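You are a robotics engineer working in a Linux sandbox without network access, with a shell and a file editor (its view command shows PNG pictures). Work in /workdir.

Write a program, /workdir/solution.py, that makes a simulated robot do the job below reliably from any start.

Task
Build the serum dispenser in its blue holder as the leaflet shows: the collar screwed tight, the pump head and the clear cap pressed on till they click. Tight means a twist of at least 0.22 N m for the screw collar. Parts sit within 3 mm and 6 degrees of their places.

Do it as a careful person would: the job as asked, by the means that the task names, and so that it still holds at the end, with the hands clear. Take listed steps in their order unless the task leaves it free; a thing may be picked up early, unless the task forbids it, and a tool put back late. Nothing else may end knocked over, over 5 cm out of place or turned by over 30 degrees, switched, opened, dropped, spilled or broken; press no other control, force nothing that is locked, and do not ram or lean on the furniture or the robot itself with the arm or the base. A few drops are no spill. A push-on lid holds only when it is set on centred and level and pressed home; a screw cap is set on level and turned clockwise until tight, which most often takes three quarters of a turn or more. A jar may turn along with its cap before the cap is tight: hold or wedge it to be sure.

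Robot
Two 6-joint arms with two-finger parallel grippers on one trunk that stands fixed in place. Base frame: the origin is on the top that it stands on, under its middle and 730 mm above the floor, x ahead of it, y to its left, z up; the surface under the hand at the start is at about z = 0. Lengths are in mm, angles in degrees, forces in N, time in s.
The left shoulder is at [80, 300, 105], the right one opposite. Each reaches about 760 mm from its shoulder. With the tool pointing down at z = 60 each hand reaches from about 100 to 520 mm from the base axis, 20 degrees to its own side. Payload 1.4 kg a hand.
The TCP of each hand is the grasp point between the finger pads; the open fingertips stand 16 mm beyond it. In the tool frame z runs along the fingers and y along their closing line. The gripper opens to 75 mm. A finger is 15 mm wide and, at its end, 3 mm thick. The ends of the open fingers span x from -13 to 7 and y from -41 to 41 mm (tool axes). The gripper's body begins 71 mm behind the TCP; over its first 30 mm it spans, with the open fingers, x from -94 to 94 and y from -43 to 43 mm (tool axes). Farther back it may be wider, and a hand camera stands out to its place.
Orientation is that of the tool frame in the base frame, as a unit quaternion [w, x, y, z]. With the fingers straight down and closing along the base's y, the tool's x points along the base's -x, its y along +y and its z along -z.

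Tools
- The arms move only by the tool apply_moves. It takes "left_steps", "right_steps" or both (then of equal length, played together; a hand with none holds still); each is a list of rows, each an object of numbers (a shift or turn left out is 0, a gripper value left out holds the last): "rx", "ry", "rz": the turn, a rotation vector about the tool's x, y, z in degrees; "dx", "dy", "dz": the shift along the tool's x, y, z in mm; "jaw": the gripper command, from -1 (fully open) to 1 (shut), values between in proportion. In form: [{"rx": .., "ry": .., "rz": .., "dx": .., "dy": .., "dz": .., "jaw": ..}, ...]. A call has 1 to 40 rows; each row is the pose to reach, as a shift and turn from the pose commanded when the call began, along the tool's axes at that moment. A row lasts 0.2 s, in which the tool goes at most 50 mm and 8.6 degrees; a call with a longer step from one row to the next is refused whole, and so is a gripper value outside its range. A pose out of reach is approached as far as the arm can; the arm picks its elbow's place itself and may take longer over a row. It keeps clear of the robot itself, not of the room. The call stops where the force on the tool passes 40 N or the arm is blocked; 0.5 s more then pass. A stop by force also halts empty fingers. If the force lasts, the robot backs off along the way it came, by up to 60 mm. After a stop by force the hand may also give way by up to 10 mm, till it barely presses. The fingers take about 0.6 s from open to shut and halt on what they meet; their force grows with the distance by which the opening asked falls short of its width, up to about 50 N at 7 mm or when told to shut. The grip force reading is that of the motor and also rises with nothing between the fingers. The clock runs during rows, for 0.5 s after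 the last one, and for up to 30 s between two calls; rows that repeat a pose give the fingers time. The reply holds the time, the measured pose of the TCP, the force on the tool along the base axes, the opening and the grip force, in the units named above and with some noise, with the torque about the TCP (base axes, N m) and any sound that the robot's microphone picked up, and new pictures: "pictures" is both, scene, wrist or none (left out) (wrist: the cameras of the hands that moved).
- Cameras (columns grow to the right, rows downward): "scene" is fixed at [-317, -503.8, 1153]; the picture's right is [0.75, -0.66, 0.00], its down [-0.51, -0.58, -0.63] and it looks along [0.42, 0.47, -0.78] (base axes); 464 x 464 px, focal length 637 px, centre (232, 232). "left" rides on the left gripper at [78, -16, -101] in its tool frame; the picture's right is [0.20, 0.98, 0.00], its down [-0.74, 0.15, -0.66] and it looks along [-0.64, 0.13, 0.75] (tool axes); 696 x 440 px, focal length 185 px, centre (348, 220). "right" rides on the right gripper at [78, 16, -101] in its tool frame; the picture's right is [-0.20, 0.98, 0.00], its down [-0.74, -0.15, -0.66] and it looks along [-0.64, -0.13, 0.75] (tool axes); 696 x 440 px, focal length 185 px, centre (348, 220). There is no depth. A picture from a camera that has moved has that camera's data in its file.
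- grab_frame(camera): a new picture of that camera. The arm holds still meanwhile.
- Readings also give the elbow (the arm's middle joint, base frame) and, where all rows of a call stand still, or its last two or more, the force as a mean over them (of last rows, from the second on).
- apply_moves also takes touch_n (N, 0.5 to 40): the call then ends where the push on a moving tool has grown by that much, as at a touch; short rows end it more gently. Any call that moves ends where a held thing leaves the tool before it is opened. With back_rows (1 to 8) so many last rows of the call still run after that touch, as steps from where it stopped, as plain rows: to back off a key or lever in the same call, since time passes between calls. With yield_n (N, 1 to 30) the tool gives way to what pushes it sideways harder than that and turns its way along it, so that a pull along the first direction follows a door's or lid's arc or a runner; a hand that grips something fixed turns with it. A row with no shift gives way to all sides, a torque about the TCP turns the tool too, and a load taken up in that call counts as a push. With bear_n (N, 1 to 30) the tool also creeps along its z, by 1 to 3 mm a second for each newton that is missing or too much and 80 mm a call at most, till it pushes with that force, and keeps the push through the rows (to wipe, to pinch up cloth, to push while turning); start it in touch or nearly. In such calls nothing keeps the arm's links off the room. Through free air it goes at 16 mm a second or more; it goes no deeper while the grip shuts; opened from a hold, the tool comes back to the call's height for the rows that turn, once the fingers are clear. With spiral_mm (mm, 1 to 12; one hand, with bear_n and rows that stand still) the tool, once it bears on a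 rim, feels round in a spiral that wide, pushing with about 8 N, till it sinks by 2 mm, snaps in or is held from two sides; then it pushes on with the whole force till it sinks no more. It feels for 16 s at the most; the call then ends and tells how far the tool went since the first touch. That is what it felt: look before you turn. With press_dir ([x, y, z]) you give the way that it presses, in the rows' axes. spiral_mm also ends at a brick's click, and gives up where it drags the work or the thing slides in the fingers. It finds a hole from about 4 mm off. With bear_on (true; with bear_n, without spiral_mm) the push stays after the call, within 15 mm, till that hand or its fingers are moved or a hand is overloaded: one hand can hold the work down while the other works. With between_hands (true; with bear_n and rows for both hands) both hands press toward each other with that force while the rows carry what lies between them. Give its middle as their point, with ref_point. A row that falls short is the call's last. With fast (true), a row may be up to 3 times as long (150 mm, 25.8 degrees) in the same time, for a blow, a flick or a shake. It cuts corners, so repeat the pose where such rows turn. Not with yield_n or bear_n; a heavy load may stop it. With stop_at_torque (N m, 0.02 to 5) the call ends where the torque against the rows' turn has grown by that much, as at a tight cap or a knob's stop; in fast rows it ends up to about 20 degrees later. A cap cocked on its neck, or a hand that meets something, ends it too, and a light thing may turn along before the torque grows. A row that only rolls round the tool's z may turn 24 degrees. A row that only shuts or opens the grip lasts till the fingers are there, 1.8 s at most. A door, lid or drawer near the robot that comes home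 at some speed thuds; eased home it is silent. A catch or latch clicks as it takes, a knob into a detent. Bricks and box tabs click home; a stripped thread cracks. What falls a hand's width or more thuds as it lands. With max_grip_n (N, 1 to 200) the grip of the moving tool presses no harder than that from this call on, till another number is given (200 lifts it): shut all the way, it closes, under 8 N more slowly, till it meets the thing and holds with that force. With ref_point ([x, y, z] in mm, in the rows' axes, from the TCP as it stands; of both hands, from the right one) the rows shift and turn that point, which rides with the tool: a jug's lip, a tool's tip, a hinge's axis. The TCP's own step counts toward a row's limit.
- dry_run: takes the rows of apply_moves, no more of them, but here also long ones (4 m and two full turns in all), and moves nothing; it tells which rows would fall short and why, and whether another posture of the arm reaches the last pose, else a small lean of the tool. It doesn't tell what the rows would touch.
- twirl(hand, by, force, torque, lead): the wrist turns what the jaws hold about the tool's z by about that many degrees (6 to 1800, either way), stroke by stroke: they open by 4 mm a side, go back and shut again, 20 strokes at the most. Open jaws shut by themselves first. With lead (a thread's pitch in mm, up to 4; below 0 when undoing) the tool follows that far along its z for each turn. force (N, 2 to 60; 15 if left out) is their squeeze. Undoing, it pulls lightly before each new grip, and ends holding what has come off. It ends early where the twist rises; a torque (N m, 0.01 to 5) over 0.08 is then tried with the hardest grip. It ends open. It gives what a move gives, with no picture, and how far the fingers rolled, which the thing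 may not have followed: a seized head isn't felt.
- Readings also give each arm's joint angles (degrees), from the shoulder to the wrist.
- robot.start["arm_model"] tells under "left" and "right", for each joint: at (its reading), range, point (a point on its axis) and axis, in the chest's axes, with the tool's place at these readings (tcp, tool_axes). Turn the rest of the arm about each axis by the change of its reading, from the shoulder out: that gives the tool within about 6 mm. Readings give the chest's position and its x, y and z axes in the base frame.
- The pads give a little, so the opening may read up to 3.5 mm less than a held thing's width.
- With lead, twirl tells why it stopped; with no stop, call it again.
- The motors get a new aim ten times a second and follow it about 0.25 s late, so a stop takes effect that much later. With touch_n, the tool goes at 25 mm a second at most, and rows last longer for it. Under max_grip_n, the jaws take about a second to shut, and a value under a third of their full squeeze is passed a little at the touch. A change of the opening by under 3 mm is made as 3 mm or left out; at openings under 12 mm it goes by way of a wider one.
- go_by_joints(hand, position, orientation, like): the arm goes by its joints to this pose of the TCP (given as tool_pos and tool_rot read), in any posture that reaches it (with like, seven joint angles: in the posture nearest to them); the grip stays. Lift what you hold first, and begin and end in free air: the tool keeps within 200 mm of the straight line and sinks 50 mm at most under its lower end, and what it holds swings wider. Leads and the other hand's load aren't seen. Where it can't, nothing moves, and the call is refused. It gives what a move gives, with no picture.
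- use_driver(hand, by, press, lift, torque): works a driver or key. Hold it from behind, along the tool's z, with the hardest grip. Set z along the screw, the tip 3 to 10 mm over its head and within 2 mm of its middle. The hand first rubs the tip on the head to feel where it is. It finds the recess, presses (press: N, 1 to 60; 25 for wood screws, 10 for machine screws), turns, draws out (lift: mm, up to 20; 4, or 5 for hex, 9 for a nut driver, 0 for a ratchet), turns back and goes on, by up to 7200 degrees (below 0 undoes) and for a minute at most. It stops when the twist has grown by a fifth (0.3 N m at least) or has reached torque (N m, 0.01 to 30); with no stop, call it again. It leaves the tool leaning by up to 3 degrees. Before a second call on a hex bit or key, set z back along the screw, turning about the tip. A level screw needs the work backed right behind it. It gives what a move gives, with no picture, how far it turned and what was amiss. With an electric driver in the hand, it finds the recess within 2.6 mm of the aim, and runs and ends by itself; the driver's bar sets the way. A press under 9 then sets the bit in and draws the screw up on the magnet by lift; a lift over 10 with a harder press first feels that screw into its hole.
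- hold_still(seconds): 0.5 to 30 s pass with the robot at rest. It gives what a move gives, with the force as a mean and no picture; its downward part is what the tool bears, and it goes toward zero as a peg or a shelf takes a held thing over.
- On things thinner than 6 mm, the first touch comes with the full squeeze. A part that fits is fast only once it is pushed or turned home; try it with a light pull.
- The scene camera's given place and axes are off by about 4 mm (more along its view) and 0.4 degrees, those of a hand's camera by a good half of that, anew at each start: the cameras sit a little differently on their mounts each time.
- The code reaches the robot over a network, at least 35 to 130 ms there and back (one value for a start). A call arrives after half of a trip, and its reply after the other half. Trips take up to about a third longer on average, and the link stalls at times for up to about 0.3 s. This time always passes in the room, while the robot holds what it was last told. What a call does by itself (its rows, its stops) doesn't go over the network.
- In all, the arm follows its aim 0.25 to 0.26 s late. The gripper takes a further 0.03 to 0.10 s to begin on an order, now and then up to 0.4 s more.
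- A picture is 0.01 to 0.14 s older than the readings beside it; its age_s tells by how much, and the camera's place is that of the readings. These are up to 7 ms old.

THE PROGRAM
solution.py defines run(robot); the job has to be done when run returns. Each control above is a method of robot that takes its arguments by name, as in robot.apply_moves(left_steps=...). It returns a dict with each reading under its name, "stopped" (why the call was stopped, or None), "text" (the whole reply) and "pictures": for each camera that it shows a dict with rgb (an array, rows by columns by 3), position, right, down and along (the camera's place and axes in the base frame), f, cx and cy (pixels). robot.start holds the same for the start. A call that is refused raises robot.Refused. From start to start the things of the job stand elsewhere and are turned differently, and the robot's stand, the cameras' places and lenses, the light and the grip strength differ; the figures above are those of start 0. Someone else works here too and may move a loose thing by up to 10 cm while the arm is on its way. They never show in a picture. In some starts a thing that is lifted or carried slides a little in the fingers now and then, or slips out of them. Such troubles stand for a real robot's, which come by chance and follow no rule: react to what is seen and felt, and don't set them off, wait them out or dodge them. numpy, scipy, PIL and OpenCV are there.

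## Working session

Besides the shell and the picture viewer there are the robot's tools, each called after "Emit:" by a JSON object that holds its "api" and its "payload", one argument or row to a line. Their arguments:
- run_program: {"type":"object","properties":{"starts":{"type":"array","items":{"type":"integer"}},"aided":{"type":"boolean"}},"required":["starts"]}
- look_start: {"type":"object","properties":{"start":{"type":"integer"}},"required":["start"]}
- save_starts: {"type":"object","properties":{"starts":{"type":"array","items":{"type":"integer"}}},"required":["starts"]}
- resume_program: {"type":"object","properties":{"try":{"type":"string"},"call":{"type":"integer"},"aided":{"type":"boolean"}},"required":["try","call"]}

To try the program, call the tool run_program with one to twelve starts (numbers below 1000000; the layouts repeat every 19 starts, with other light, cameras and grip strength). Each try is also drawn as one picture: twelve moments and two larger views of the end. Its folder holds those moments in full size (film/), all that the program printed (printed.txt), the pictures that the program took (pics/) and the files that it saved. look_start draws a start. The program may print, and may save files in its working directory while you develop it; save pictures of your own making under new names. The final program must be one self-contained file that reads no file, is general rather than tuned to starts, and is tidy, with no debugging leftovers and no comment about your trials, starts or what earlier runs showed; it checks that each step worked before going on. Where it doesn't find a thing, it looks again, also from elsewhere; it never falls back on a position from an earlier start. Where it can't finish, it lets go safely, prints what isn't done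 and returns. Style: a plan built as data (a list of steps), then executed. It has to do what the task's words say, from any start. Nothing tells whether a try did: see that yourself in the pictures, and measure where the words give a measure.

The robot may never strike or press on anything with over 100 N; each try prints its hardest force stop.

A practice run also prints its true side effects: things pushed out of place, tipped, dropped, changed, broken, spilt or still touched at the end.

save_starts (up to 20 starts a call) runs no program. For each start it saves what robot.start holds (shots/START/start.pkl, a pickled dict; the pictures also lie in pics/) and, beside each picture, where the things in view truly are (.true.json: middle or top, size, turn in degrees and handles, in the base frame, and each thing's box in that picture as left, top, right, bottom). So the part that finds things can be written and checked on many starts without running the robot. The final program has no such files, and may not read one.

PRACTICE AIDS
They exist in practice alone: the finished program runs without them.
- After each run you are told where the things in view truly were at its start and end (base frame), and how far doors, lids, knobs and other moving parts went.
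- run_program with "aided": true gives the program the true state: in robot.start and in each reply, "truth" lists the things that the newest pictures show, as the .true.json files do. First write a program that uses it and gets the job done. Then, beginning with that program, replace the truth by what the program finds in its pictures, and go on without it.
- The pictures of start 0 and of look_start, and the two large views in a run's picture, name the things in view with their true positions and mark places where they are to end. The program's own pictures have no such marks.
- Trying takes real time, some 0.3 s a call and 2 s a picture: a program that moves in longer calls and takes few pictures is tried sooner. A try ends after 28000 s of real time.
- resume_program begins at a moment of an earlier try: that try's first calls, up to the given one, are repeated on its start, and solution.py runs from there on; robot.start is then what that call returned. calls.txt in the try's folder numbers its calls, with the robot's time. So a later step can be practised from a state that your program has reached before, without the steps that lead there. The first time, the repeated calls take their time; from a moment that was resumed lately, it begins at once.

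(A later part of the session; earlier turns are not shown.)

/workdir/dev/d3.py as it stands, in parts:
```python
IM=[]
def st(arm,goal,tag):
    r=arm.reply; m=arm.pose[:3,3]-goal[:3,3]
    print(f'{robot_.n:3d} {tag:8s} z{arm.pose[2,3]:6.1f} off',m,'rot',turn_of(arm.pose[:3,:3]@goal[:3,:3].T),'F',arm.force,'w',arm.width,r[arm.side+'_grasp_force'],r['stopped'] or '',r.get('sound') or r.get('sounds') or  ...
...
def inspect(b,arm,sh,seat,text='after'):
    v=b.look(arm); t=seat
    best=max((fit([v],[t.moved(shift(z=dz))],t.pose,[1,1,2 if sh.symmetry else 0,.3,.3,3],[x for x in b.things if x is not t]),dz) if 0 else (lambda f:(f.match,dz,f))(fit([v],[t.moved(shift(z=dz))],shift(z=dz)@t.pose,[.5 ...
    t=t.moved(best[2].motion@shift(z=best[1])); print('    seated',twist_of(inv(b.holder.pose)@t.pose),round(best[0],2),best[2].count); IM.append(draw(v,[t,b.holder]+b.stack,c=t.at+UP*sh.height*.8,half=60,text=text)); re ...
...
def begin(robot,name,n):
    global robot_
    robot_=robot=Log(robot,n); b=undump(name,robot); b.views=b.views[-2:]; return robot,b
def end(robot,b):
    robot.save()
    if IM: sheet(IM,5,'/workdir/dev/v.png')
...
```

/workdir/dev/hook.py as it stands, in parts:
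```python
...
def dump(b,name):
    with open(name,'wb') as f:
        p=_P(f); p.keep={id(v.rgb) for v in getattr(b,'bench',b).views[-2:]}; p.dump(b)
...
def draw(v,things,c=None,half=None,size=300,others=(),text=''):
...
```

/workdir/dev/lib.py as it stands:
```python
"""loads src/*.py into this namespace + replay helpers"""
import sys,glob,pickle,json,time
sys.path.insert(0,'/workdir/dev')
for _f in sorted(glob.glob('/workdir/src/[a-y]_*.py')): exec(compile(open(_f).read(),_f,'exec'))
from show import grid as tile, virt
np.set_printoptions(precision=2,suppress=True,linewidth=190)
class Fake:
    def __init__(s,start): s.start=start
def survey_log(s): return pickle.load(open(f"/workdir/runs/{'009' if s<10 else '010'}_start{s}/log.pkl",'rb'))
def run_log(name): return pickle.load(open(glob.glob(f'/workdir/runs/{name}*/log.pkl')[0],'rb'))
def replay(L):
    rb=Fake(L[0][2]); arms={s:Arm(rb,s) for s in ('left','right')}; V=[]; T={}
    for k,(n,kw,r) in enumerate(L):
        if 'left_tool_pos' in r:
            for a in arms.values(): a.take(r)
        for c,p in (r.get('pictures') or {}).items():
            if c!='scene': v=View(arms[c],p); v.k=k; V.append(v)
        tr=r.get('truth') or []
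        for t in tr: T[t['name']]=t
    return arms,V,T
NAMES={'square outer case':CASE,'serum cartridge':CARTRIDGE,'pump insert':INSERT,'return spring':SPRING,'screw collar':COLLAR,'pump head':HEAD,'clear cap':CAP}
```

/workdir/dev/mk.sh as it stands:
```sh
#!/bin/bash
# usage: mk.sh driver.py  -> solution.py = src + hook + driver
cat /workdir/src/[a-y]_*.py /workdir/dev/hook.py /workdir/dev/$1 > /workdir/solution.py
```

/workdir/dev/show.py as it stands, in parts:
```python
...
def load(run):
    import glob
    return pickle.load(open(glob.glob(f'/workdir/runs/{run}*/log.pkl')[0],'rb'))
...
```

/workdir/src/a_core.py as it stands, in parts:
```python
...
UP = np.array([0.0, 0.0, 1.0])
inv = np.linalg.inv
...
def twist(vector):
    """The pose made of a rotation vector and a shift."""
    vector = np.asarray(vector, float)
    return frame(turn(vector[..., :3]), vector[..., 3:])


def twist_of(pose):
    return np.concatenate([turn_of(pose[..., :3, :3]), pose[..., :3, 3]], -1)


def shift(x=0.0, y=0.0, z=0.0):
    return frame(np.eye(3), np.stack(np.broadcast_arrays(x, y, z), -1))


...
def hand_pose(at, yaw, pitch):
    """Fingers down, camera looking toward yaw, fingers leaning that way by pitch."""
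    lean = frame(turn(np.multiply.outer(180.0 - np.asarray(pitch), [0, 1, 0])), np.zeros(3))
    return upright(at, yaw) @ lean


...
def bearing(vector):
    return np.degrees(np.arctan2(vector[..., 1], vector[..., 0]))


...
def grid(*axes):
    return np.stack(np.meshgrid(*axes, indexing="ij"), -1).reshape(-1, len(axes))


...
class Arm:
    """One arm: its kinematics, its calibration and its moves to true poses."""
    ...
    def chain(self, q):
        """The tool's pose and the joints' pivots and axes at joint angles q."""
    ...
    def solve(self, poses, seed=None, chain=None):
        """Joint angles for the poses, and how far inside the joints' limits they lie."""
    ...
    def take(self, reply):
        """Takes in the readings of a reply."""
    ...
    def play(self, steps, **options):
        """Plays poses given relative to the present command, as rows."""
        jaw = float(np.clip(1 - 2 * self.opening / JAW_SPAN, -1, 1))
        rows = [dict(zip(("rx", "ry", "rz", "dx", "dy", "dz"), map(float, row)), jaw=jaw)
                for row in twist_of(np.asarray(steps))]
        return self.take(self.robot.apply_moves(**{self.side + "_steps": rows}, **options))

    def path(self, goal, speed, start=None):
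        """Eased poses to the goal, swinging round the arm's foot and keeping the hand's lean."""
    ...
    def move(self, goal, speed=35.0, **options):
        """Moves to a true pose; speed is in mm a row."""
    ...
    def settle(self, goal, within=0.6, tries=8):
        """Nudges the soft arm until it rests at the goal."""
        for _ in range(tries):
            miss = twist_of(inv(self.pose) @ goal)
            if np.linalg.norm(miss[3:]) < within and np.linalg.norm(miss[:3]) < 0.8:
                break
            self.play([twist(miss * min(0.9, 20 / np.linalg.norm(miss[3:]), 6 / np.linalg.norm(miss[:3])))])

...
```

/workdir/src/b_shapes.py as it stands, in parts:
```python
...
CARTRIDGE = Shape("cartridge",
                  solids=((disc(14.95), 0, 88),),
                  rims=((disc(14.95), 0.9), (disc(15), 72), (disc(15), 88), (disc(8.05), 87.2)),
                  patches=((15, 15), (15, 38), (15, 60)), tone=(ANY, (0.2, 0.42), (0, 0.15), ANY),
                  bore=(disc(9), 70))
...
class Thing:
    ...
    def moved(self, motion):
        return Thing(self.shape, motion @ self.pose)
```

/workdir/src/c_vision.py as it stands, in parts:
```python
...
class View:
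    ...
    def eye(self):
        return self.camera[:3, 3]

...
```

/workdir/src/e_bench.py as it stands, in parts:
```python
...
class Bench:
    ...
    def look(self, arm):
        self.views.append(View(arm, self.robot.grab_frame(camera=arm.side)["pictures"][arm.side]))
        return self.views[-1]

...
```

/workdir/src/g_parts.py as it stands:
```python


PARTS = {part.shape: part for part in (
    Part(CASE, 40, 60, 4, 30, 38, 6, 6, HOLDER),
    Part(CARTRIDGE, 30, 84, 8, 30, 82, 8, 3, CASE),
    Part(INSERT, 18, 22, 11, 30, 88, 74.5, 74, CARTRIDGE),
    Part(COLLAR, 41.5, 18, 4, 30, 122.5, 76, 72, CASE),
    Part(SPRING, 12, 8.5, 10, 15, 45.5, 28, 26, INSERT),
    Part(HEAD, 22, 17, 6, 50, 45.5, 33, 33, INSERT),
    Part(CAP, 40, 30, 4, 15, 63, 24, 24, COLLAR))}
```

```bash
cd /workdir && ls shots/0 shots/0/pics && cat shots/0/pics/*scene.true.json | head -c 5000; ls runs/013_start0 runs/013_start0/film; cat runs/013_start0/printed.txt | tail -80
```

```text
shots/0:
pics
start.pkl

shots/0/pics:
000_left.json
000_left.png
000_left.true.json
000_right.json
000_right.png
000_right.true.json
000_scene.json
000_scene.png
000_scene.true.json
{"time_s": 0.0, "things": [{"name": "square outer case", "centre": [242.0, 213.0, 41.0], "size": [40.0, 40.0, 82.0], "yaw": -89.0, "tilt": 0, "foot_top_z": [0.0, 82.0], "box": [197, 209, 222, 248]}, {"name": "serum cartridge", "centre": [118.0, 113.0, 44.0], "size": [30.0, 30.0, 88.0], "yaw": 7.0, "tilt": 0, "foot_top_z": [0.0, 88.0], "box": [186, 266, 203, 302]}, {"name": "pump insert", "centre": [361.0, 222.0, 23.0], "size": [29.0, 29.0, 46.0], "yaw": 62.0, "tilt": 0, "foot_top_z": [0.0, 46.0], "box": [240, 197, 253, 213]}, {"name": "return spring", "centre": [393.0, 171.0, 6.0], "size": [12.0, 12.0, 12.0], "yaw": -150.0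, "tilt": 0, "foot_top_z": [0.0, 12.0], "box": [268, 211, 274, 218]}, {"name": "screw collar", "centre": [144.0, -23.0, 15.0], "size": [42.0, 42.0, 31.0], "yaw": -16.0, "tilt": 0, "foot_top_z": [0.0, 31.0], "box": [237, 316, 258, 340]}, {"name": "pump head", "centre": [175.0, 184.0, 13.0], "size": [22.0, 22.0, 25.0], "yaw": 78.0, "tilt": 0, "foot_top_z": [0.0, 25.0], "box": [190, 252, 200, 266]}, {"name": "clear cap", "centre": [277.0, -43.0, 21.0], "size": [40.0, 40.0, 42.0], "yaw": 34.0, "tilt": 0, "foot_top_z": [0.0, 42.0], "box": [291, 283, 311, 309]}, {"name": "yellow hose plug", "centre": [289.0, -185.0, 7.0], "size": [15.0, 15.0, 45.0], "yaw": 180.0, "tilt": 90, "foot_top_z": [-1.0, 16.0]}, {"name": "black hose plug", "centre": [243.0, -185.0, 7.0], "size": [15.0, 15.0, 45.0], "yaw": 180.0, "tilt": 90, "foot_top_z": [-1.0, 16.0]}, {"name": "white hose plug", "centre": [197.0, -185.0, 7.0], "size": [15.0, 15.0, 45.0], "yaw": 180.0, "tilt": 90, "foot_top_z": [-1.0, 16.0], "box": [313, 359, 327, 375]}, {"name": "pump stand", "centre": [230.0, 290.0, 7.0], "size": [44.0, 44.0, 14.0], "yaw": -90.0, "tilt": 0, "foot_top_z": [0.0, 14.0], "box": [172, 208, 198, 232]}, {"name": "red hose plug", "centre": [151.0, -185.0, 7.0], "size": [15.0, 15.0, 45.0], "yaw": 180.0, "tilt": 90, "foot_top_z": [-1.0, 16.0], "box": [297, 373, 316, 392]}, {"name": "serum dispenser leaflet", "centre": [523.0, 107.0, 133.0], "size": [420.0, 193.0, 265.0], "yaw": -89.0, "tilt": 0, "foot_top_z": [0.0, 265.0], "box": [240, 68, 443, 278]}, {"name": "hose chart", "centre": [547.0, -550.0, 114.0], "size": [300.0, 145.0, 227.0], "yaw": -90.0, "tilt": 0, "foot_top_z": [0.0, 227.0]}]}runs/013_start0:
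calls.txt
ck_144.pkl
ck_91.pkl
film
film.png
log.pkl
pics
printed.txt
solution.py

runs/013_start0/film:
00_0s.png
01_11s.png
02_33s.png
03_51s.png
04_65s.png
05_88s.png
06_106s.png
07_127s.png
08_142s.png
09_161s.png
10_190s.png
11_206s.png
== case left 0.0 2.232828502115403 -88.644301267553
 49 hover    z 117.7 off [-0.05  1.41  1.67] rot [ 0.04 -0.38  0.26] F [0.5 0.6 0.5] w 58.0 0.0  
 53 settle   z 116.0 off [-0.17 -0.16 -0.  ] rot [-0.19 -0.04 -0.22] F [-0.2 -0.8 -1.3] w 58.0 0.1  
    see [ 0.    0.   -0.01 -0.14  0.03  0.  ] 0.78 170
 60 at       z  64.3 off [-0.16 -0.26  0.26] rot [-0.07 -0.17 -0.27] F [0.2 1.2 1.2] w 58.0 0.0  
 61 shut     z  63.0 off [-0.63 -0.65 -1.04] rot [-0.31 -0.06 -0.45] F [0.9 0.1 0.3] w 39.6 30.2  
    see [ 0.    0.    0.07  0.23 -0.1   0.  ] 0.84 106
    axis in tool [1.22 0.55 2.61]
    held [ 0.05  0.04  0.    0.4  -0.04 -0.5 ] 0.9 103
 67 over     z 114.9 off [-0.04 -0.65  2.82] rot [-0.23 -0.26 -0.09] F [ 0.4 -1.4 -0.2] w 39.6 30.4  
 75 settle   z 105.2 off [-0.34  1.66 -0.9 ] rot [-0.17  0.33 -0.01] F [-1.6  0.8 -1.9] w 39.6 30.5  
    held [ 0.09  0.14 -0.56  0.1  -0.04 -0.2 ] 0.85 103
    base holder [-0.03  0.26] 0.91 144
 79 settle   z 105.9 off [0.2  0.24 0.02] rot [-0.09 -0.15 -0.02] F [ 2.3 -1.7  0.5] w 39.6 30.1  
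    held [ 0.07  0.02 -0.13 -0.03  0.    0.03] 0.86 103
    base holder [0.17 0.1 ] 0.89 147
 81 lower    z 101.3 off [ 0.   -0.93  0.12] rot [-0.15 -0.17 -0.06] F [ 1.4 -1.1  0.8] w 39.6 30.5  
 82 lower    z  98.0 off [-0.01 -0.91  1.53] rot [ 0.09  0.08 -0.16] F [ 1.  -1.9  1.2] w 39.6 30.5  
 83 lower    z  92.7 off [ 0.32 -0.09  0.97] rot [ 0.09 -0.25 -0.08] F [-0.3  0.1  1.2] w 39.6 30.6  
 84 lower    z  86.2 off [ 0.43 -0.07 -0.77] rot [ 0.09 -0.25 -0.07] F [ 0.7 -0.6  0.9] w 39.6 30.1  
 85 lower    z  82.2 off [ 0.8  -0.4   0.02] rot [ 0.16 -0.   -0.15] F [ 0.7 -0.9  1.5] w 39.6 30.0  
 86 lower    z  77.7 off [ 0.48 -0.34  0.25] rot [ 0.09 -0.1  -0.06] F [ 0.8  0.1 -0.2] w 39.6 30.9  
 87 lower    z  73.5 off [ 0.08 -0.24  0.78] rot [-0.24  0.07  0.18] F [0.1 0.1 0.3] w 39.6 30.7  
 88 lower    z  72.4 off [ 0.22 -0.32  4.51] rot [-0.32 -0.01  0.16] F [0.6 0.1 5.4] w 39.6 30.8  
 89 open     z  67.8 off [-1.33  0.68 -0.09] rot [-0.    0.46  0.38] F [-0.2 -1.   1.1] w 57.6 0.1  
 90 up       z 116.5 off [-1.83  0.29 48.6 ] rot [0.24 0.72 0.07] F [ 0.6 -1.6  0.2] w 57.6 0.0  
    seated [ 0.1  -0.38  1.18 -0.21  0.02 10.21] 0.67 153
== cartridge left 12.5 -53.9717812995801 -46.36030197489554
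 94 hover    z 123.3 off [0.04 0.8  1.1 ] rot [0.2  0.04 0.23] F [0.1 0.7 1.4] w 47.6 0.2  
 98 settle   z 122.6 off [-0.27 -0.28  0.35] rot [ 0.05 -0.02  0.11] F [ 1.2 -2.2  1.8] w 47.6 0.1  
    see [-0.   -0.   -0.    0.43 -0.3   0.  ] 0.89 123
107 at       z  92.1 off [-0.41  0.14 -0.15] rot [ 0.01  0.15 -0.04] F [ 0.  -2.3  0.5] w 47.6 0.1  
108 shut     z  92.2 off [-0.53 -0.55 -0.05] rot [0.05 0.23 0.2 ] F [-0.6 -0.3 -0.3] w 29.0 28.8  
    see [-0.   -0.   -0.   -0.55 -0.14  0.  ] 0.91 98
    axis in tool [1.75 0.72 7.63]
    held [ 0.   -0.1  -0.    0.14 -0.01 -0.14] 0.9 98
114 over     z 198.9 off [ 0.47 -1.65  2.93] rot [-0.12 -0.31 -0.11] F [0.6 0.2 0. ] w 29.0 28.3  
119 settle   z 189.8 off [ 0.21  0.24 -0.13] rot [ 0.19 -0.19  0.05] F [ 0.1  0.2 -1.7] w 29.0 29.2  
    held [ 0.08  0.19 -0.18 -0.02  0.08 -0.04] 0.92 98
    base holder [-0.02  0.16] 0.88 173
    base case [ 0.08 -0.11] 0.72 111
128 settle   z 190.2 off [-0.34  0.16  0.33] rot [-0.11 -0.19  0.  ] F [ 0.6 -1.2  1.2] w 29.0 28.7  
    held [ 0.03 -0.   -0.08 -0.02  0.05  0.08] 0.95 98
    base holder [-1.11 -1.01] 0.9 171
    base case [-0.5  -0.68] 0.43 111
133 lower    z 182.1 off [ 0.69 -0.65  0.98] rot [-0.08  0.32 -0.02] F [ 0.4 -2.2  1.4] w 29.0 29.0  
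134 lower    z 180.2 off [-0.56  1.03  7.97] rot [-0.79 -0.5   0.02] F [ 0.5 -0.3  5.8] w 29.0 29.0  
135 lower    z 173.2 off [-0.99  1.77  9.85] rot [-1.   -1.04  0.06] F [-2.6  3.5  8.4] w 29.0 28.6  
136 lower    z 158.4 off [ 0.89 -0.3   3.98] rot [-0.44 -0.26 -0.01] F [-1.3  0.9 13.5] w 29.0 28.8  
137 lower    z 144.7 off [ 0.97 -0.74 -0.88] rot [-0.06 -0.05  0.04] F [-0.2  0.1 12.6] w 29.0 28.8  
138 lower    z 137.3 off [ 0.68 -0.97  0.63] rot [ 0.19 -0.05  0.16] F [-0.6  1.  13. ] w 29.0 29.1  
139 lower    z 126.2 off [ 0.58 -0.67 -1.58] rot [ 0.19 -0.04  0.16] F [ 0.4  1.7 13.1] w 29.0 28.8  
140 lower    z 119.1 off [ 0.69 -0.5   0.19] rot [ 0.14 -0.13  0.16] F [-2.3  0.9 10.7] w 29.0 28.9  
141 lower    z 111.1 off [ 0.05 -0.84  1.16] rot [ 0.04 -0.11  0.15] F [-1.   1.1 13.3] w 29.0 29.0  
142 open     z 112.3 off [ 0.34 -0.12  2.37] rot [ 0.19 -0.3   0.26] F [ 0.5 -0.4  0.2] w 48.0 0.1  
143 up       z 119.2 off [-0.29 -1.3   9.19] rot [ 1.58  1.72 -0.28] F [-0.4  1.8 -0.5] w 48.0 0.1  
    seated [ 0.08 -0.32  1.18 -0.23  0.04 20.47] 0.88 84
```

View /workdir/start0/pics/000_scene.png

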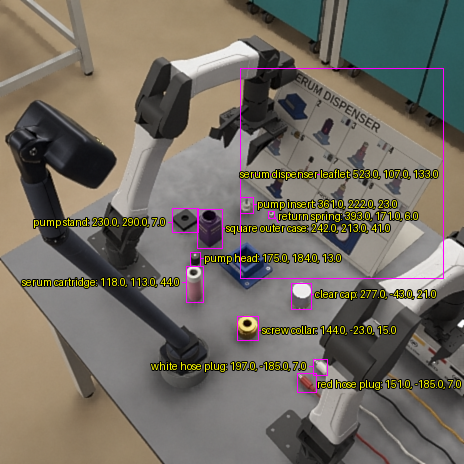

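```bash
cd /workdir && ls runs/003_start0/pics runs/004_start0/pics | head -60; cat dev/show.py; ls pics
```

```text
runs/003_start0/pics:
000_left.json
000_left.png
000_right.json
000_right.png
000_scene.json
000_scene.png
002_left.json
002_left.png
003_left.json
003_left.png
005_left.json
005_left.png
006_left.json
006_left.png
007_left.json
007_left.png
009_left.json
009_left.png
010_left.json
010_left.png
011_left.json
011_left.png
013_left.json
013_left.png
013_scene.json
013_scene.png

runs/004_start0/pics:
000_left.json
000_left.png
000_right.json
000_right.png
000_scene.json
000_scene.png
003_left.json
003_left.png
007_left.json
007_left.png
011_left.json
011_left.png
015_left.json
015_left.png
018_left.json
018_left.png
022_left.json
022_left.png
026_left.json
026_left.png
030_left.json
030_left.png
034_left.json
034_left.png
037_left.json
037_left.png
041_left.json
041_left.png
045_left.json
045_left.png
049_left.json
import pickle,cv2,numpy as np,sys
def load(run):
    import glob
    return pickle.load(open(glob.glob(f'/workdir/runs/{run}*/log.pkl')[0],'rb'))
def proj(pic,P):
    d=np.asarray(P,float)-pic['position']
    return np.stack([pic['cx']+pic['f']*(d@pic['right'])/(d@pic['along']),pic['cy']+pic['f']*(d@pic['down'])/(d@pic['along'])],-1)
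def virt(pic,P,half,size=420):
    """upright virtual camera looking at P; half = half field in mm at P"""
    a=np.asarray(P,float)-pic['position']; D=np.linalg.norm(a); a/=D
    r=np.cross(a,[0,0,1.]); r/=np.linalg.norm(r); d=np.cross(a,r)
    g=(np.arange(size)-size/2+.5)/(size/2)*half
    X=P+g[None,:,None]*r+g[:,None,None]*d
    uv=(proj(pic,X)-0.5).astype(np.float32)
    return cv2.remap(pic['rgb'][:,:,::-1].copy(),uv[...,0],uv[...,1],cv2.INTER_CUBIC)
def grid(ims,n):
    h=max(i.shape[0] for i in ims); w=max(i.shape[1] for i in ims)
    ims=[cv2.copyMakeBorder(i,0,h-i.shape[0],0,w-i.shape[1],0) for i in ims]
    ims=ims+[ims[0]*0]*(-len(ims)%n)
    return np.vstack([np.hstack(ims[i:i+n]) for i in range(0,len(ims),n)])
```

View /workdir/runs/013_start0/film.png

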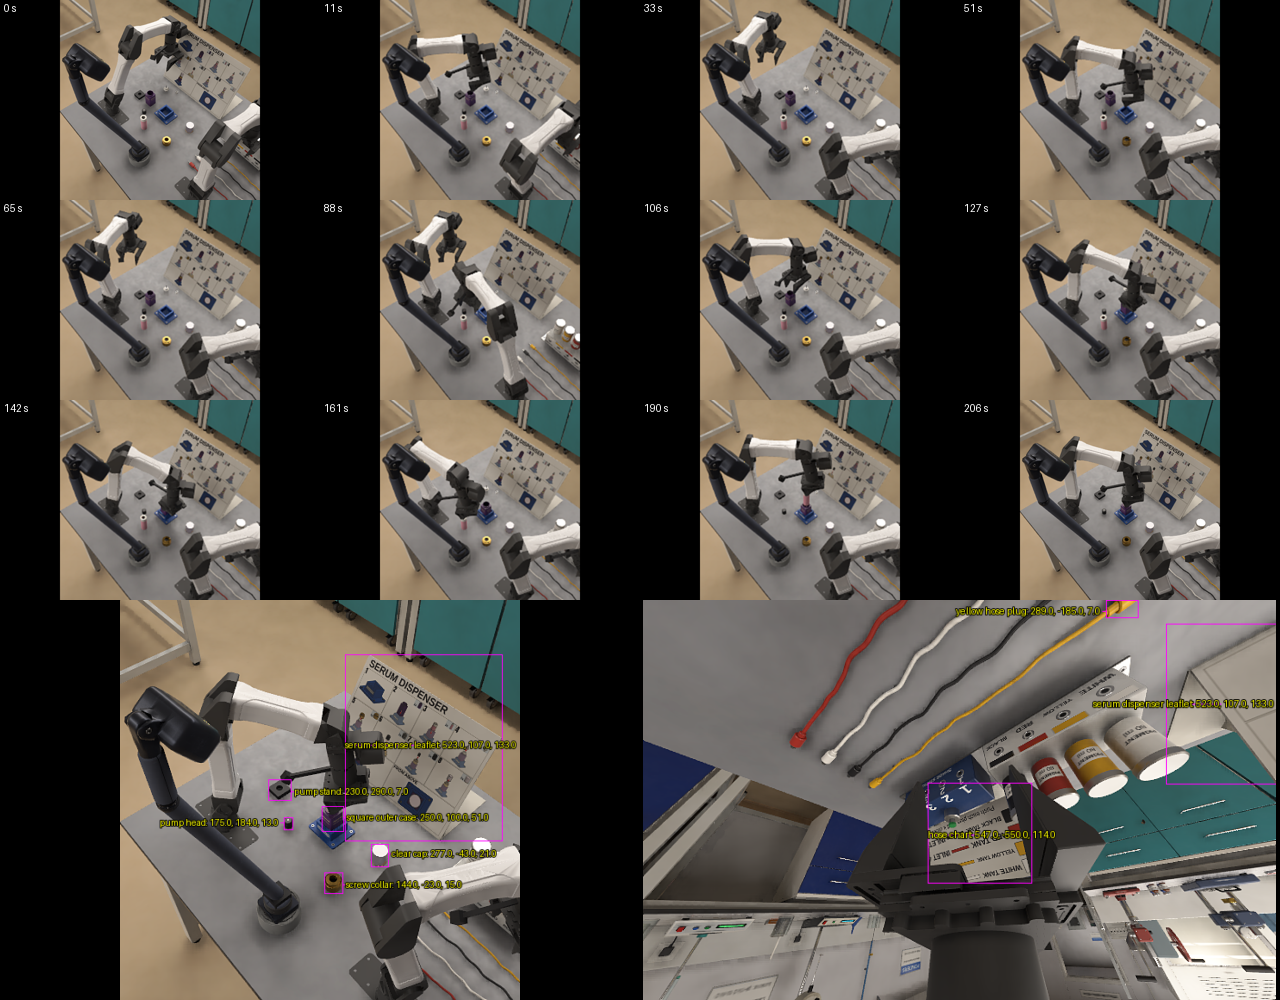

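```bash
cd /workdir && cat > dev/leaf.py <<'E'
import json,cv2,numpy as np,sys
sys.path.insert(0,'dev'); from show import *
ims=[]
for n in ('002','005','007','010'):
    j=json.load(open(f'runs/003_start0/pics/{n}_left.json')); im=cv2.imread(f'runs/003_start0/pics/{n}_left.png'); print(n,j['position'] if 'position' in j else j)
    ims.append(im)
cv2.imwrite('dev/v.png',grid(ims,2))
E
python3 dev/leaf.py
```

```text
002 [271.7, 223.1, 254.7]
005 [270.9, 155.5, 256.0]
007 [273.3, 85.1, 253.3]
010 [270.3, 15.5, 254.5]
```

View /workdir/dev/v.png

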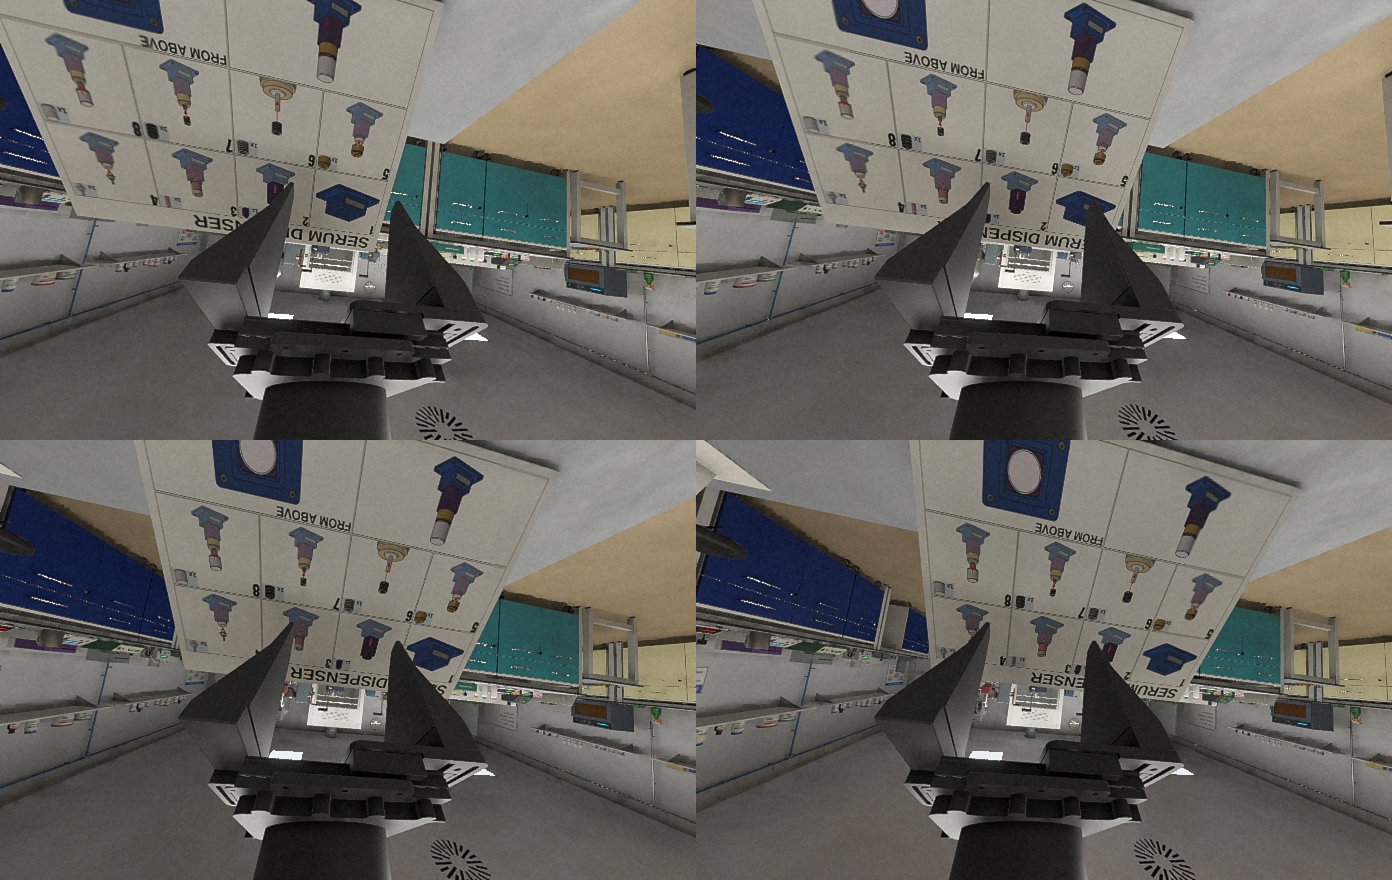

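```bash
cd /workdir && sed -i 's/Part(CASE, 40, 60, 4, 30, 38, 6, 6, HOLDER)/Part(CASE, 40, 60, 4, 30, 38, 10, 10, HOLDER)/' src/g_parts.py && cp dev/d2.py dev/d3.py && cat >> dev/d3.py <<'E'
def run(robot):
    robot,b=begin(robot,'/workdir/runs/013_start0/ck_144.pkl',144)
    try:
        arm=b.arms[0]; c=b.stack[-1]; print(c.at)
        arm.move(shift(z=25)@arm.pose,10)
        yaw=bearing(c.at-arm.foot)
        def G(z): return hand_pose(c.at*[1,1,0]+z*UP,yaw,0)@shift(-2.5,0,-16)
        arm.opening=19
        arm.move(G(114),10); arm.settle(G(114)); st(arm,G(114),'over')
        v=b.look(arm); IM.append(draw(v,[c,b.holder]+b.stack,c=c.at+UP*88,half=60,text='over'))
        for f in (10,20,28):
            r=arm.play([np.eye(4)]*10,bear_n=f); st(arm,G(114),f'bear{f}'); print(r['text'] if f==10 else [l for l in r['text'].split('\n') if not l.startswith(('left_','right_','chest'))])
        print(r.keys())
        r=arm.play([np.eye(4)]*3); st(arm,G(114),'still')
        v=b.look(arm); IM.append(draw(v,[c,b.holder]+b.stack,c=c.at+UP*88,half=60,text='pressed'))
        arm.move(G(150),10); st(arm,G(150),'up')
        b.stack.pop(); t=inspect(b,arm,CARTRIDGE,c.moved(shift(z=-4))); b.stack.append(t)
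        dump(b,f'ck_{robot.n}.pkl')
    finally: end(robot,b)
E
dev/mk.sh d3.py
```

```text
(no output)
```

Emit:
{"api": "resume_program", "payload": {
  "try": "013_start0",
  "call": 144
}}

```text
start 0: the program ran to its end; ended at 222 s after 11 calls; force stops 0; side effects: none; picture: runs/015_start0/film.png
truly, at the start (base frame, mm): square outer case middle [242.0, 213.0, 41.0], turned -89.0 degrees; serum cartridge middle [118.0, 113.0, 44.0], turned 7.0 degrees; pump insert middle [361.0, 222.0, 23.0], turned 62.0 degrees; return spring middle [393.0, 171.0, 6.0], turned -150.0 degrees; screw collar middle [144.0, -23.0, 15.0], turned -16.0 degrees; pump head middle [175.0, 184.0, 13.0], turned 78.0 degrees; clear cap middle [277.0, -43.0, 21.0], turned 34.0 degrees; yellow hose plug middle [289.0, -185.0, 7.0], turned 180.0 degrees; black hose plug middle [243.0, -185.0, 7.0], turned 180.0 degrees; white hose plug middle [197.0, -185.0, 7.0], turned 180.0 degrees; pump stand middle [230.0, 290.0, 7.0], turned -90.0 degrees; red hose plug middle [151.0, -185.0, 7.0], turned 180.0 degrees; serum dispenser leaflet middle [523.0, 107.0, 133.0], turned -89.0 degrees; hose chart middle [547.0, -550.0, 114.0], turned -90.0 degrees
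truly, at the end (base frame, mm): square outer case middle [250.0, 100.0, 51.0], turned 179.0 degrees; serum cartridge middle [250.0, 100.0, 58.0], turned 15.0 degrees; pump insert middle [361.0, 222.0, 23.0], turned 62.0 degrees; return spring middle [393.0, 171.0, 6.0], turned -150.0 degrees; screw collar middle [144.0, -23.0, 15.0], turned -16.0 degrees; pump head middle [175.0, 184.0, 13.0], turned 78.0 degrees; clear cap middle [277.0, -43.0, 21.0], turned 34.0 degrees; pump stand middle [230.0, 290.0, 7.0], turned -90.0 degrees; serum dispenser leaflet middle [523.0, 107.0, 133.0], turned -89.0 degrees; black hose plug middle [243.0, -185.0, 7.0], turned 180.0 degrees; yellow hose plug middle [289.0, -185.0, 7.0], turned 180.0 degrees; white hose plug middle [197.0, -185.0, 7.0], turned 180.0 degrees; red hose plug middle [151.0, -185.0, 7.0], turned 180.0 degrees; hose chart middle [547.0, -550.0, 114.0], turned -90.0 degrees
[245.44 105.55  20.47]
147 over     z 130.1 off [-0.04 -0.34  0.1 ] rot [ 0.26  0.04 -0.01] F [-0.6  0.2 -1.5] w 19.0 0.1  
149 bear10   z 124.1 off [-0.34 -0.18 -5.89] rot [-0.56 -0.72  0.17] F [ 2.1 -2.6 11.5] w 19.0 0.1  
t: 212.6
left_tool_pos: [248.0, 91.1, 125.0]
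left_tool_rot: [0.02, 0.41, 0.912, -0.02]
left_contact_force: [2.1, -2.6, 11.5]
left_mean force: [1.82, -2.14, 8.51]
left_ft_torque: [0.11, 0.13, -0.02]
left_gripper_width: 19.0
left_grasp_force: 0.1
left_joint angles: [47.5, 8.7, 0.0, 94.7, 73.5, 88.8, -1.0]
left_elbow: [100.9, 256.0, 366.1]
right_tool_pos: [250.1, -385.0, 183.3]
right_tool_rot: [0.091, 0.212, 0.973, -0.022]
right_contact_force: [0.3, -0.3, 0.2]
right_mean force: [0.17, 0.07, -0.1]
right_ft_torque: [-0.03, 0.0, -0.01]
right_gripper_width: 75.0
right_grasp_force: 0.0
right_joint angles: [-23.9, -12.5, 0.0, 101.4, 80.4, 90.4, 0.6]
right_elbow: [26.0, -285.0, 363.1]
left joints allow a turn about the tool's z of: [120.0, -120.0]
chest position: [-0.1, 0.1, 105.0]
chest axes: [[1.0, 0.0, 0.0001], [0.0, 1.0, 0.0], [-0.0001, 0.0, 1.0]]
150 bear20   z 117.2 off [ -1.23   0.91 -12.84] rot [-1.19 -1.32  0.13] F [ 1.4 -0.6 19.6] w 19.0 0.1  
['t: 215.2', "left joints allow a turn about the tool's z of: [120.0, -120.0]"]
151 bear28   z 115.2 off [ -2.48   2.22 -14.78] rot [-1.82 -1.92  0.15] F [ 1.9 -0.3 28.5] w 19.0 0.1  
['t: 217.8', "left joints allow a turn about the tool's z of: [120.0, -120.0]"]
dict_keys(['stopped', 'text', 't', 'left_tool_pos', 'left_tool_rot', 'left_contact_force', 'left_mean force', 'left_ft_torque', 'left_gripper_width', 'left_grasp_force', 'left_joint angles', 'left_elbow', 'right_tool_pos', 'right_tool_rot', 'right_contact_force', 'right_mean force', 'right_ft_torque', 'right_gripper_width', 'right_grasp_force', 'right_joint angles', 'right_elbow', "left joints allow a turn about the tool's z of", 'chest position', 'chest axes', 'pictures'])
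152 still    z 115.2 off [ -2.48   2.22 -14.78] rot [-1.82 -1.92  0.15] F [ 0.8  0.5 27.4] w 19.0 0.0  
154 up       z 124.2 off [  5.47  -5.59 -41.8 ] rot [1.99 1.78 0.08] F [-0.8  1.9 -1.4] w 19.0 0.1  
    seated [-0.82 -0.94  1.18 -0.39  0.23 14.77] 0.92 57
```

```bash
cd /workdir && cat > dev/k1.py <<'E'
from lib import *
L=run_log('012_start0')[:49]+run_log('013_start0')[1:]
print(len(L))
rb=Fake(L[0][2]); arm=Arm(rb,'left'); aim=arm.read.copy(); R=[]
for k,(n,kw,r) in enumerate(L[1:],1):
    if n!='apply_moves' or 'left_steps' not in kw: continue
    s=kw['left_steps'][-1]; aim=aim@twist([s[x] for x in ('rx','ry','rz','dx','dy','dz')]); arm.take(r)
    qa=arm.solve(aim,arm.q,arm.chain)[0]; tool,piv,ax=arm.chain(arm.q)
    J=np.concatenate([np.cross(ax,tool[:3,3]-piv)/1000,ax],-1); W=np.r_[arm.force,r['left_ft_torque']]
    R.append((k,qa-arm.q,-J@W,arm.q,twist_of(inv(arm.read)@aim)))
    if k>125 or k<30: print(k,qa-arm.q,-J@W,twist_of(inv(arm.read)@aim))
D=np.array([r[1] for r in R]); T=np.array([r[2] for r in R])
for j in range(6):
    p=np.polyfit(D[:,j],T[:,j],1); print(j,'Nm/rad',p[0]*57.3,'res',np.std(T[:,j]-np.polyval(p,D[:,j])),'std d',D[:,j].std(), 'mean',D[:,j].mean())
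E
cd dev && python3 k1.py
```

```text
145
1 [ 0.05 -0.24  0.16  0.16  0.07  0.04] [ 0.06  0.11  0.45  0.28 -0.07  0.02] [-0.06  0.07  0.01  1.46 -0.01 -0.39]
3 [-0.04 -0.01  0.26 -0.05 -0.08  0.12] [-0.   -0.2  -0.08  0.16 -0.   -0.02] [ 0.07  0.2  -0.17  0.79 -0.17  0.96]
5 [ 0.02 -0.06 -0.15 -0.29 -0.08 -0.15] [ 0.11 -0.39 -0.98 -0.47 -0.04  0.  ] [ 0.08 -0.51  0.17 -1.75 -0.19 -0.56]
7 [ 0.2  -0.13  0.14 -0.12  0.14 -0.04] [ 0.01  0.06  0.17  0.12  0.01 -0.01] [-0.1  -0.11  0.24  0.13 -0.3   0.12]
9 [ 0.08 -0.14  0.12  0.11  0.07 -0.01] [ 0.14  0.18  0.22 -0.   -0.1   0.01] [-0.06  0.09  0.09  1.02 -0.08 -0.14]
11 [-0.09  0.1  -0.16  0.18 -0.3   0.27] [-0.23  0.06  0.31  0.19  0.2  -0.06] [ 0.29  0.12 -0.36  0.06 -0.75 -0.38]
21 [ 0.17 -0.16  0.47 -0.52 -0.05 -0.33] [ 0.03  0.18  0.21  0.04 -0.01  0.03] [ 0.07 -0.22  0.51 -0.08 -0.75  1.37]
23 [-0.12 -0.26  0.11  0.26  0.2   0.23] [-0.03  0.02  0.24  0.2   0.02 -0.03] [-0.21 -0.13 -0.31 -0.43  1.82 -0.46]
25 [ 0.17 -0.05 -0.09 -0.11 -0.02 -0.11] [-0.03 -0.3  -0.54 -0.22  0.01 -0.05] [ 0.05 -0.25  0.28 -0.92 -0.8  -0.48]
27 [ 0.22 -0.26 -0.41 -0.17 -0.13 -0.01] [ 0.03 -0.1  -0.11 -0.01 -0.01  0.02] [ 0.24 -0.85  0.2  -3.25 -1.6  -2.73]
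29 [ 0.01 -0.17  0.29  0.02  0.1  -0.28] [-0.18 -0.04 -0.16 -0.1   0.11 -0.02] [ 0.09  0.15  0.25  0.94 -0.93  0.39]
126 [-0.04 -0.54  0.15 -0.23  0.1   0.17] [ 0.08  0.07 -0.01 -0.05 -0.02  0.  ] [-0.13 -0.63 -0.2  -0.17  0.32 -1.87]
127 [-0.25 -0.56  0.14 -0.13 -0.08 -0.19] [ 0.26 -0.5  -0.76 -0.26 -0.13  0.01] [ 0.   -0.56 -0.05  0.2   1.12 -2.1 ]
128 [-0.05 -0.3  -0.04 -0.   -0.13 -0.2 ] [-0.03  0.13  0.47  0.26  0.02 -0.08] [ 0.11 -0.35  0.16 -0.09  0.   -1.59]
130 [-0.13 -0.09 -0.18 -0.04 -0.2  -0.17] [-0.06 -0.23 -0.44 -0.18  0.03 -0.02] [ 0.16 -0.32  0.05 -0.9   0.19 -1.05]
131 [-0.13  0.09 -0.31 -0.04 -0.26 -0.13] [ 0.12 -0.29 -0.34 -0.03 -0.07  0.02] [ 0.22 -0.27  0.   -1.48 -0.01 -0.68]
132 [-0.11  0.04 -0.27 -0.08 -0.27 -0.05] [-0.27 -0.39 -0.48 -0.09  0.14 -0.03] [ 0.24 -0.32 -0.05 -1.47 -0.18 -0.75]
133 [ 0.1  -0.29  0.3  -0.48  0.05  0.11] [-0.27  0.19  0.69  0.45  0.2  -0.11] [-0.04 -0.47  0.   -0.67 -0.44  0.06]
134 [ 0.24  0.51  1.34 -1.41  0.29  0.25] [ 0.02  1.42  1.62  0.23 -0.06  0.05] [-0.22  0.45 -0.03  0.04 -0.28  8.39]
135 [ 0.18  2.11  1.96 -2.18  0.26  0.29] [ 0.08  2.34  1.31 -0.98  0.    0.02] [-0.18  1.89 -0.16  0.51  0.09 18.58]
136 [ 0.62  2.58  2.29 -2.5   0.44  0.45] [-0.03  3.37  3.09 -0.34  0.06 -0.1 ] [-0.25  2.39  0.1   1.9  -1.6  22.12]
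137 [ 0.41  2.64  2.   -2.19  0.45  0.44] [-0.06  3.1   3.16 -0.01  0.07  0.02] [-0.32  2.47 -0.1   2.71 -0.58 20.88]
138 [ 0.27  2.42  2.37 -2.44  0.23  0.19] [ 0.07  3.32  3.14 -0.16 -0.02 -0.01] [-0.14  2.36  0.03  3.96 -0.43 21.16]
139 [ 0.17  2.31  2.13 -2.19  0.02 -0.03] [ 0.39  3.33  3.19 -0.11 -0.19  0.06] [ 0.05  2.26  0.15  4.44 -0.41 19.4 ]
140 [ 0.25  2.24  2.25 -2.25 -0.22 -0.21] [-0.16  2.78  2.3  -0.39  0.11 -0.19] [ 0.31  2.25  0.41  5.35 -1.36 19.4 ]
141 [-0.06  2.32  2.46 -2.47 -0.39 -0.5 ] [-0.    3.41  3.15 -0.18  0.01 -0.  ] [ 0.41  2.3   0.38  6.3  -0.08 20.34]
142 [-0.04  2.42  2.64 -2.73 -0.65 -0.54] [ 0.06 -0.    0.16  0.11 -0.04 -0.02] [ 0.67  2.31  0.46  6.29 -0.98 21.6 ]
143 [ 0.02 -0.02 -0.22  0.16 -0.04 -0.17] [ 0.26 -0.14 -0.56 -0.43 -0.22  0.04] [ 0.04 -0.08  0.19 -0.49 -0.09 -1.01]
0 Nm/rad 2.5287266839314753 res 0.1393769722110259 std d 0.18027809244788975 mean -0.0074549712007176356
1 Nm/rad 57.56662446017705 res 0.4259411607467764 std d 0.7395034123505041 mean 0.06457220510262307
2 Nm/rad 57.036257633527725 res 0.5501816534038708 std d 0.6809586518312548 mean 0.291720917137545
3 Nm/rad 5.807495775440449 res 0.2848793551170286 std d 0.6864480863866046 mean -0.29819436696632673
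4 Nm/rad 3.66305920308196 res 0.10817827212933233 std d 0.23316800737762808 mean -0.02002961349188757
5 Nm/rad -0.024350294609259675 res 0.051389214413725307 std d 0.19279557997275246 mean -0.04723979671896154
```

```bash
cd /workdir && cat > dev/k2.py <<'E'
from lib import *
for S in range(0,19,2):
  L=survey_log(S)
  for side in ('left','right'):
    rb=Fake(L[0][2]); arm=Arm(rb,side); aim=arm.read.copy(); R=[]
    for k,(n,kw,r) in enumerate(L[1:],1):
        if n!='apply_moves' or side+'_steps' not in kw: continue
        s=kw[side+'_steps'][-1]; aim=aim@twist([s[x] for x in ('rx','ry','rz','dx','dy','dz')]); arm.take(r)
        qa=arm.solve(aim,arm.q,arm.chain)[0]
        R.append(np.r_[qa-arm.q,aim[:3,3]-arm.read[:3,3],arm.force])
    R=np.array(R); print(S,side[0],len(R),'mean',R.mean(0),'sd',R.std(0))
E
cd dev && python3 k2.py
```

```text
0 l 13 mean [-0.04 -0.12  0.08 -0.05 -0.02 -0.09 -0.14  0.13  0.13  0.41  0.22  0.05] sd [0.2  0.28 0.28 0.23 0.12 0.11 1.15 0.73 0.6  0.91 1.1  1.13]
0 r 14 mean [-0.02  0.09 -0.19  0.13 -0.03 -0.09 -0.04 -0.02  0.4  -0.28 -0.18 -0.56] sd [0.15 0.25 0.33 0.21 0.17 0.17 1.13 0.81 0.81 0.83 0.98 0.87]
2 l 14 mean [ 0.06 -0.02 -0.03 -0.01  0.15  0.    0.04 -0.02  0.11 -0.1  -0.19  0.15] sd [0.29 0.51 0.43 0.22 0.29 0.3  1.24 1.49 1.19 1.04 1.46 1.16]
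2 r 14 mean [ 0.15 -0.1   0.07  0.04  0.04  0.05 -0.56  0.01  0.19  0.   -0.33 -0.01] sd [0.25 0.27 0.26 0.25 0.14 0.23 1.04 0.74 0.94 1.1  0.72 0.58]
4 l 14 mean [-0.05 -0.11 -0.07  0.08 -0.04 -0.14 -0.01  0.34  0.82 -0.04  0.39 -0.09] sd [0.25 0.18 0.23 0.26 0.26 0.28 1.05 0.89 1.05 0.63 1.01 0.97]
4 r 14 mean [ 0.1  -0.01 -0.21  0.12  0.02  0.06 -0.17  0.33  0.84 -0.39 -0.37 -0.36] sd [0.2  0.35 0.41 0.25 0.22 0.23 1.39 0.69 1.45 1.16 1.51 1.27]
6 l 14 mean [-0.1   0.02 -0.01 -0.01 -0.05 -0.19 -0.03  0.14  0.03  0.04  0.09 -0.14] sd [0.16 0.37 0.39 0.18 0.2  0.24 1.02 1.38 1.2  0.88 0.82 0.91]
6 r 14 mean [ 0.18 -0.17  0.15 -0.05  0.06  0.11 -1.15 -0.03  0.18  0.82  0.56  0.09] sd [0.33 0.34 0.35 0.31 0.17 0.22 1.07 0.9  1.2  0.98 1.67 1.02]
8 l 14 mean [-0.04 -0.02  0.   -0.   -0.   -0.1   0.17  0.27  0.1   0.17 -0.01  0.04] sd [0.24 0.26 0.27 0.23 0.16 0.32 0.66 1.19 1.38 0.71 0.61 0.88]
8 r 14 mean [ 0.05  0.08 -0.16  0.1   0.02 -0.01 -0.18 -0.19  0.39  0.04 -0.3   0.16] sd [0.25 0.26 0.4  0.22 0.16 0.22 0.97 1.14 1.49 0.84 1.25 0.86]
10 l 14 mean [-0.02  0.04 -0.06 -0.05  0.04  0.04  0.49 -0.36  0.09 -0.16  0.15 -0.25] sd [0.24 0.36 0.44 0.3  0.23 0.28 1.39 0.88 0.85 0.95 0.8  1.18]
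10 r 14 mean [ 0.06  0.07 -0.1   0.07  0.04  0.09 -0.23  0.29 -0.21  0.55  0.01  0.31] sd [0.24 0.31 0.29 0.21 0.2  0.27 1.13 0.85 1.38 1.18 1.63 1.02]
12 l 14 mean [-0.02 -0.   -0.07  0.08 -0.04 -0.1  -0.11 -0.25  0.21  0.27  0.21 -0.03] sd [0.18 0.31 0.28 0.22 0.16 0.24 0.98 1.03 1.   1.02 1.16 1.18]
12 r 14 mean [ 0.07 -0.14  0.18 -0.13  0.06  0.06 -0.52  0.33 -0.23 -0.1  -0.16 -0.34] sd [0.14 0.29 0.21 0.14 0.17 0.24 0.96 0.8  1.2  1.52 1.18 1.16]
14 l 14 mean [ 0.01 -0.03 -0.    0.02  0.01  0.09  0.    0.11  0.2   0.26  0.54 -0.23] sd [0.3  0.32 0.25 0.2  0.31 0.27 1.26 1.21 1.2  0.98 0.86 0.99]
14 r 14 mean [ 0.11  0.1  -0.28  0.18  0.13  0.   -0.15  0.21  0.78 -0.21  0.01 -0.25] sd [0.2  0.25 0.19 0.14 0.2  0.21 1.02 0.88 1.24 0.84 0.81 0.62]
16 l 14 mean [ 0.    0.06 -0.2   0.16 -0.01 -0.07  0.03  0.1   0.71 -0.04  0.02  0.35] sd [0.18 0.29 0.24 0.25 0.13 0.2  0.95 0.89 1.02 1.15 0.86 1.01]
16 r 14 mean [ 0.07 -0.06  0.01  0.03 -0.03  0.04 -0.55  0.14  0.5   0.26  0.06  0.04] sd [0.21 0.26 0.34 0.26 0.14 0.25 1.14 0.73 1.46 0.93 1.22 0.93]
18 l 13 mean [ 0.12 -0.04 -0.1   0.05  0.14  0.05  0.01 -0.38  0.6  -0.02  0.03 -0.52] sd [0.15 0.23 0.34 0.27 0.15 0.19 0.96 0.93 1.16 0.67 0.6  0.79]
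18 r 1 mean [ 0.16 -0.21  0.    0.23  0.1   0.21 -1.26  0.44  0.69  0.5  -0.2   0.8 ] sd [0. 0. 0. 0. 0. 0. 0. 0. 0. 0. 0. 0.]
```

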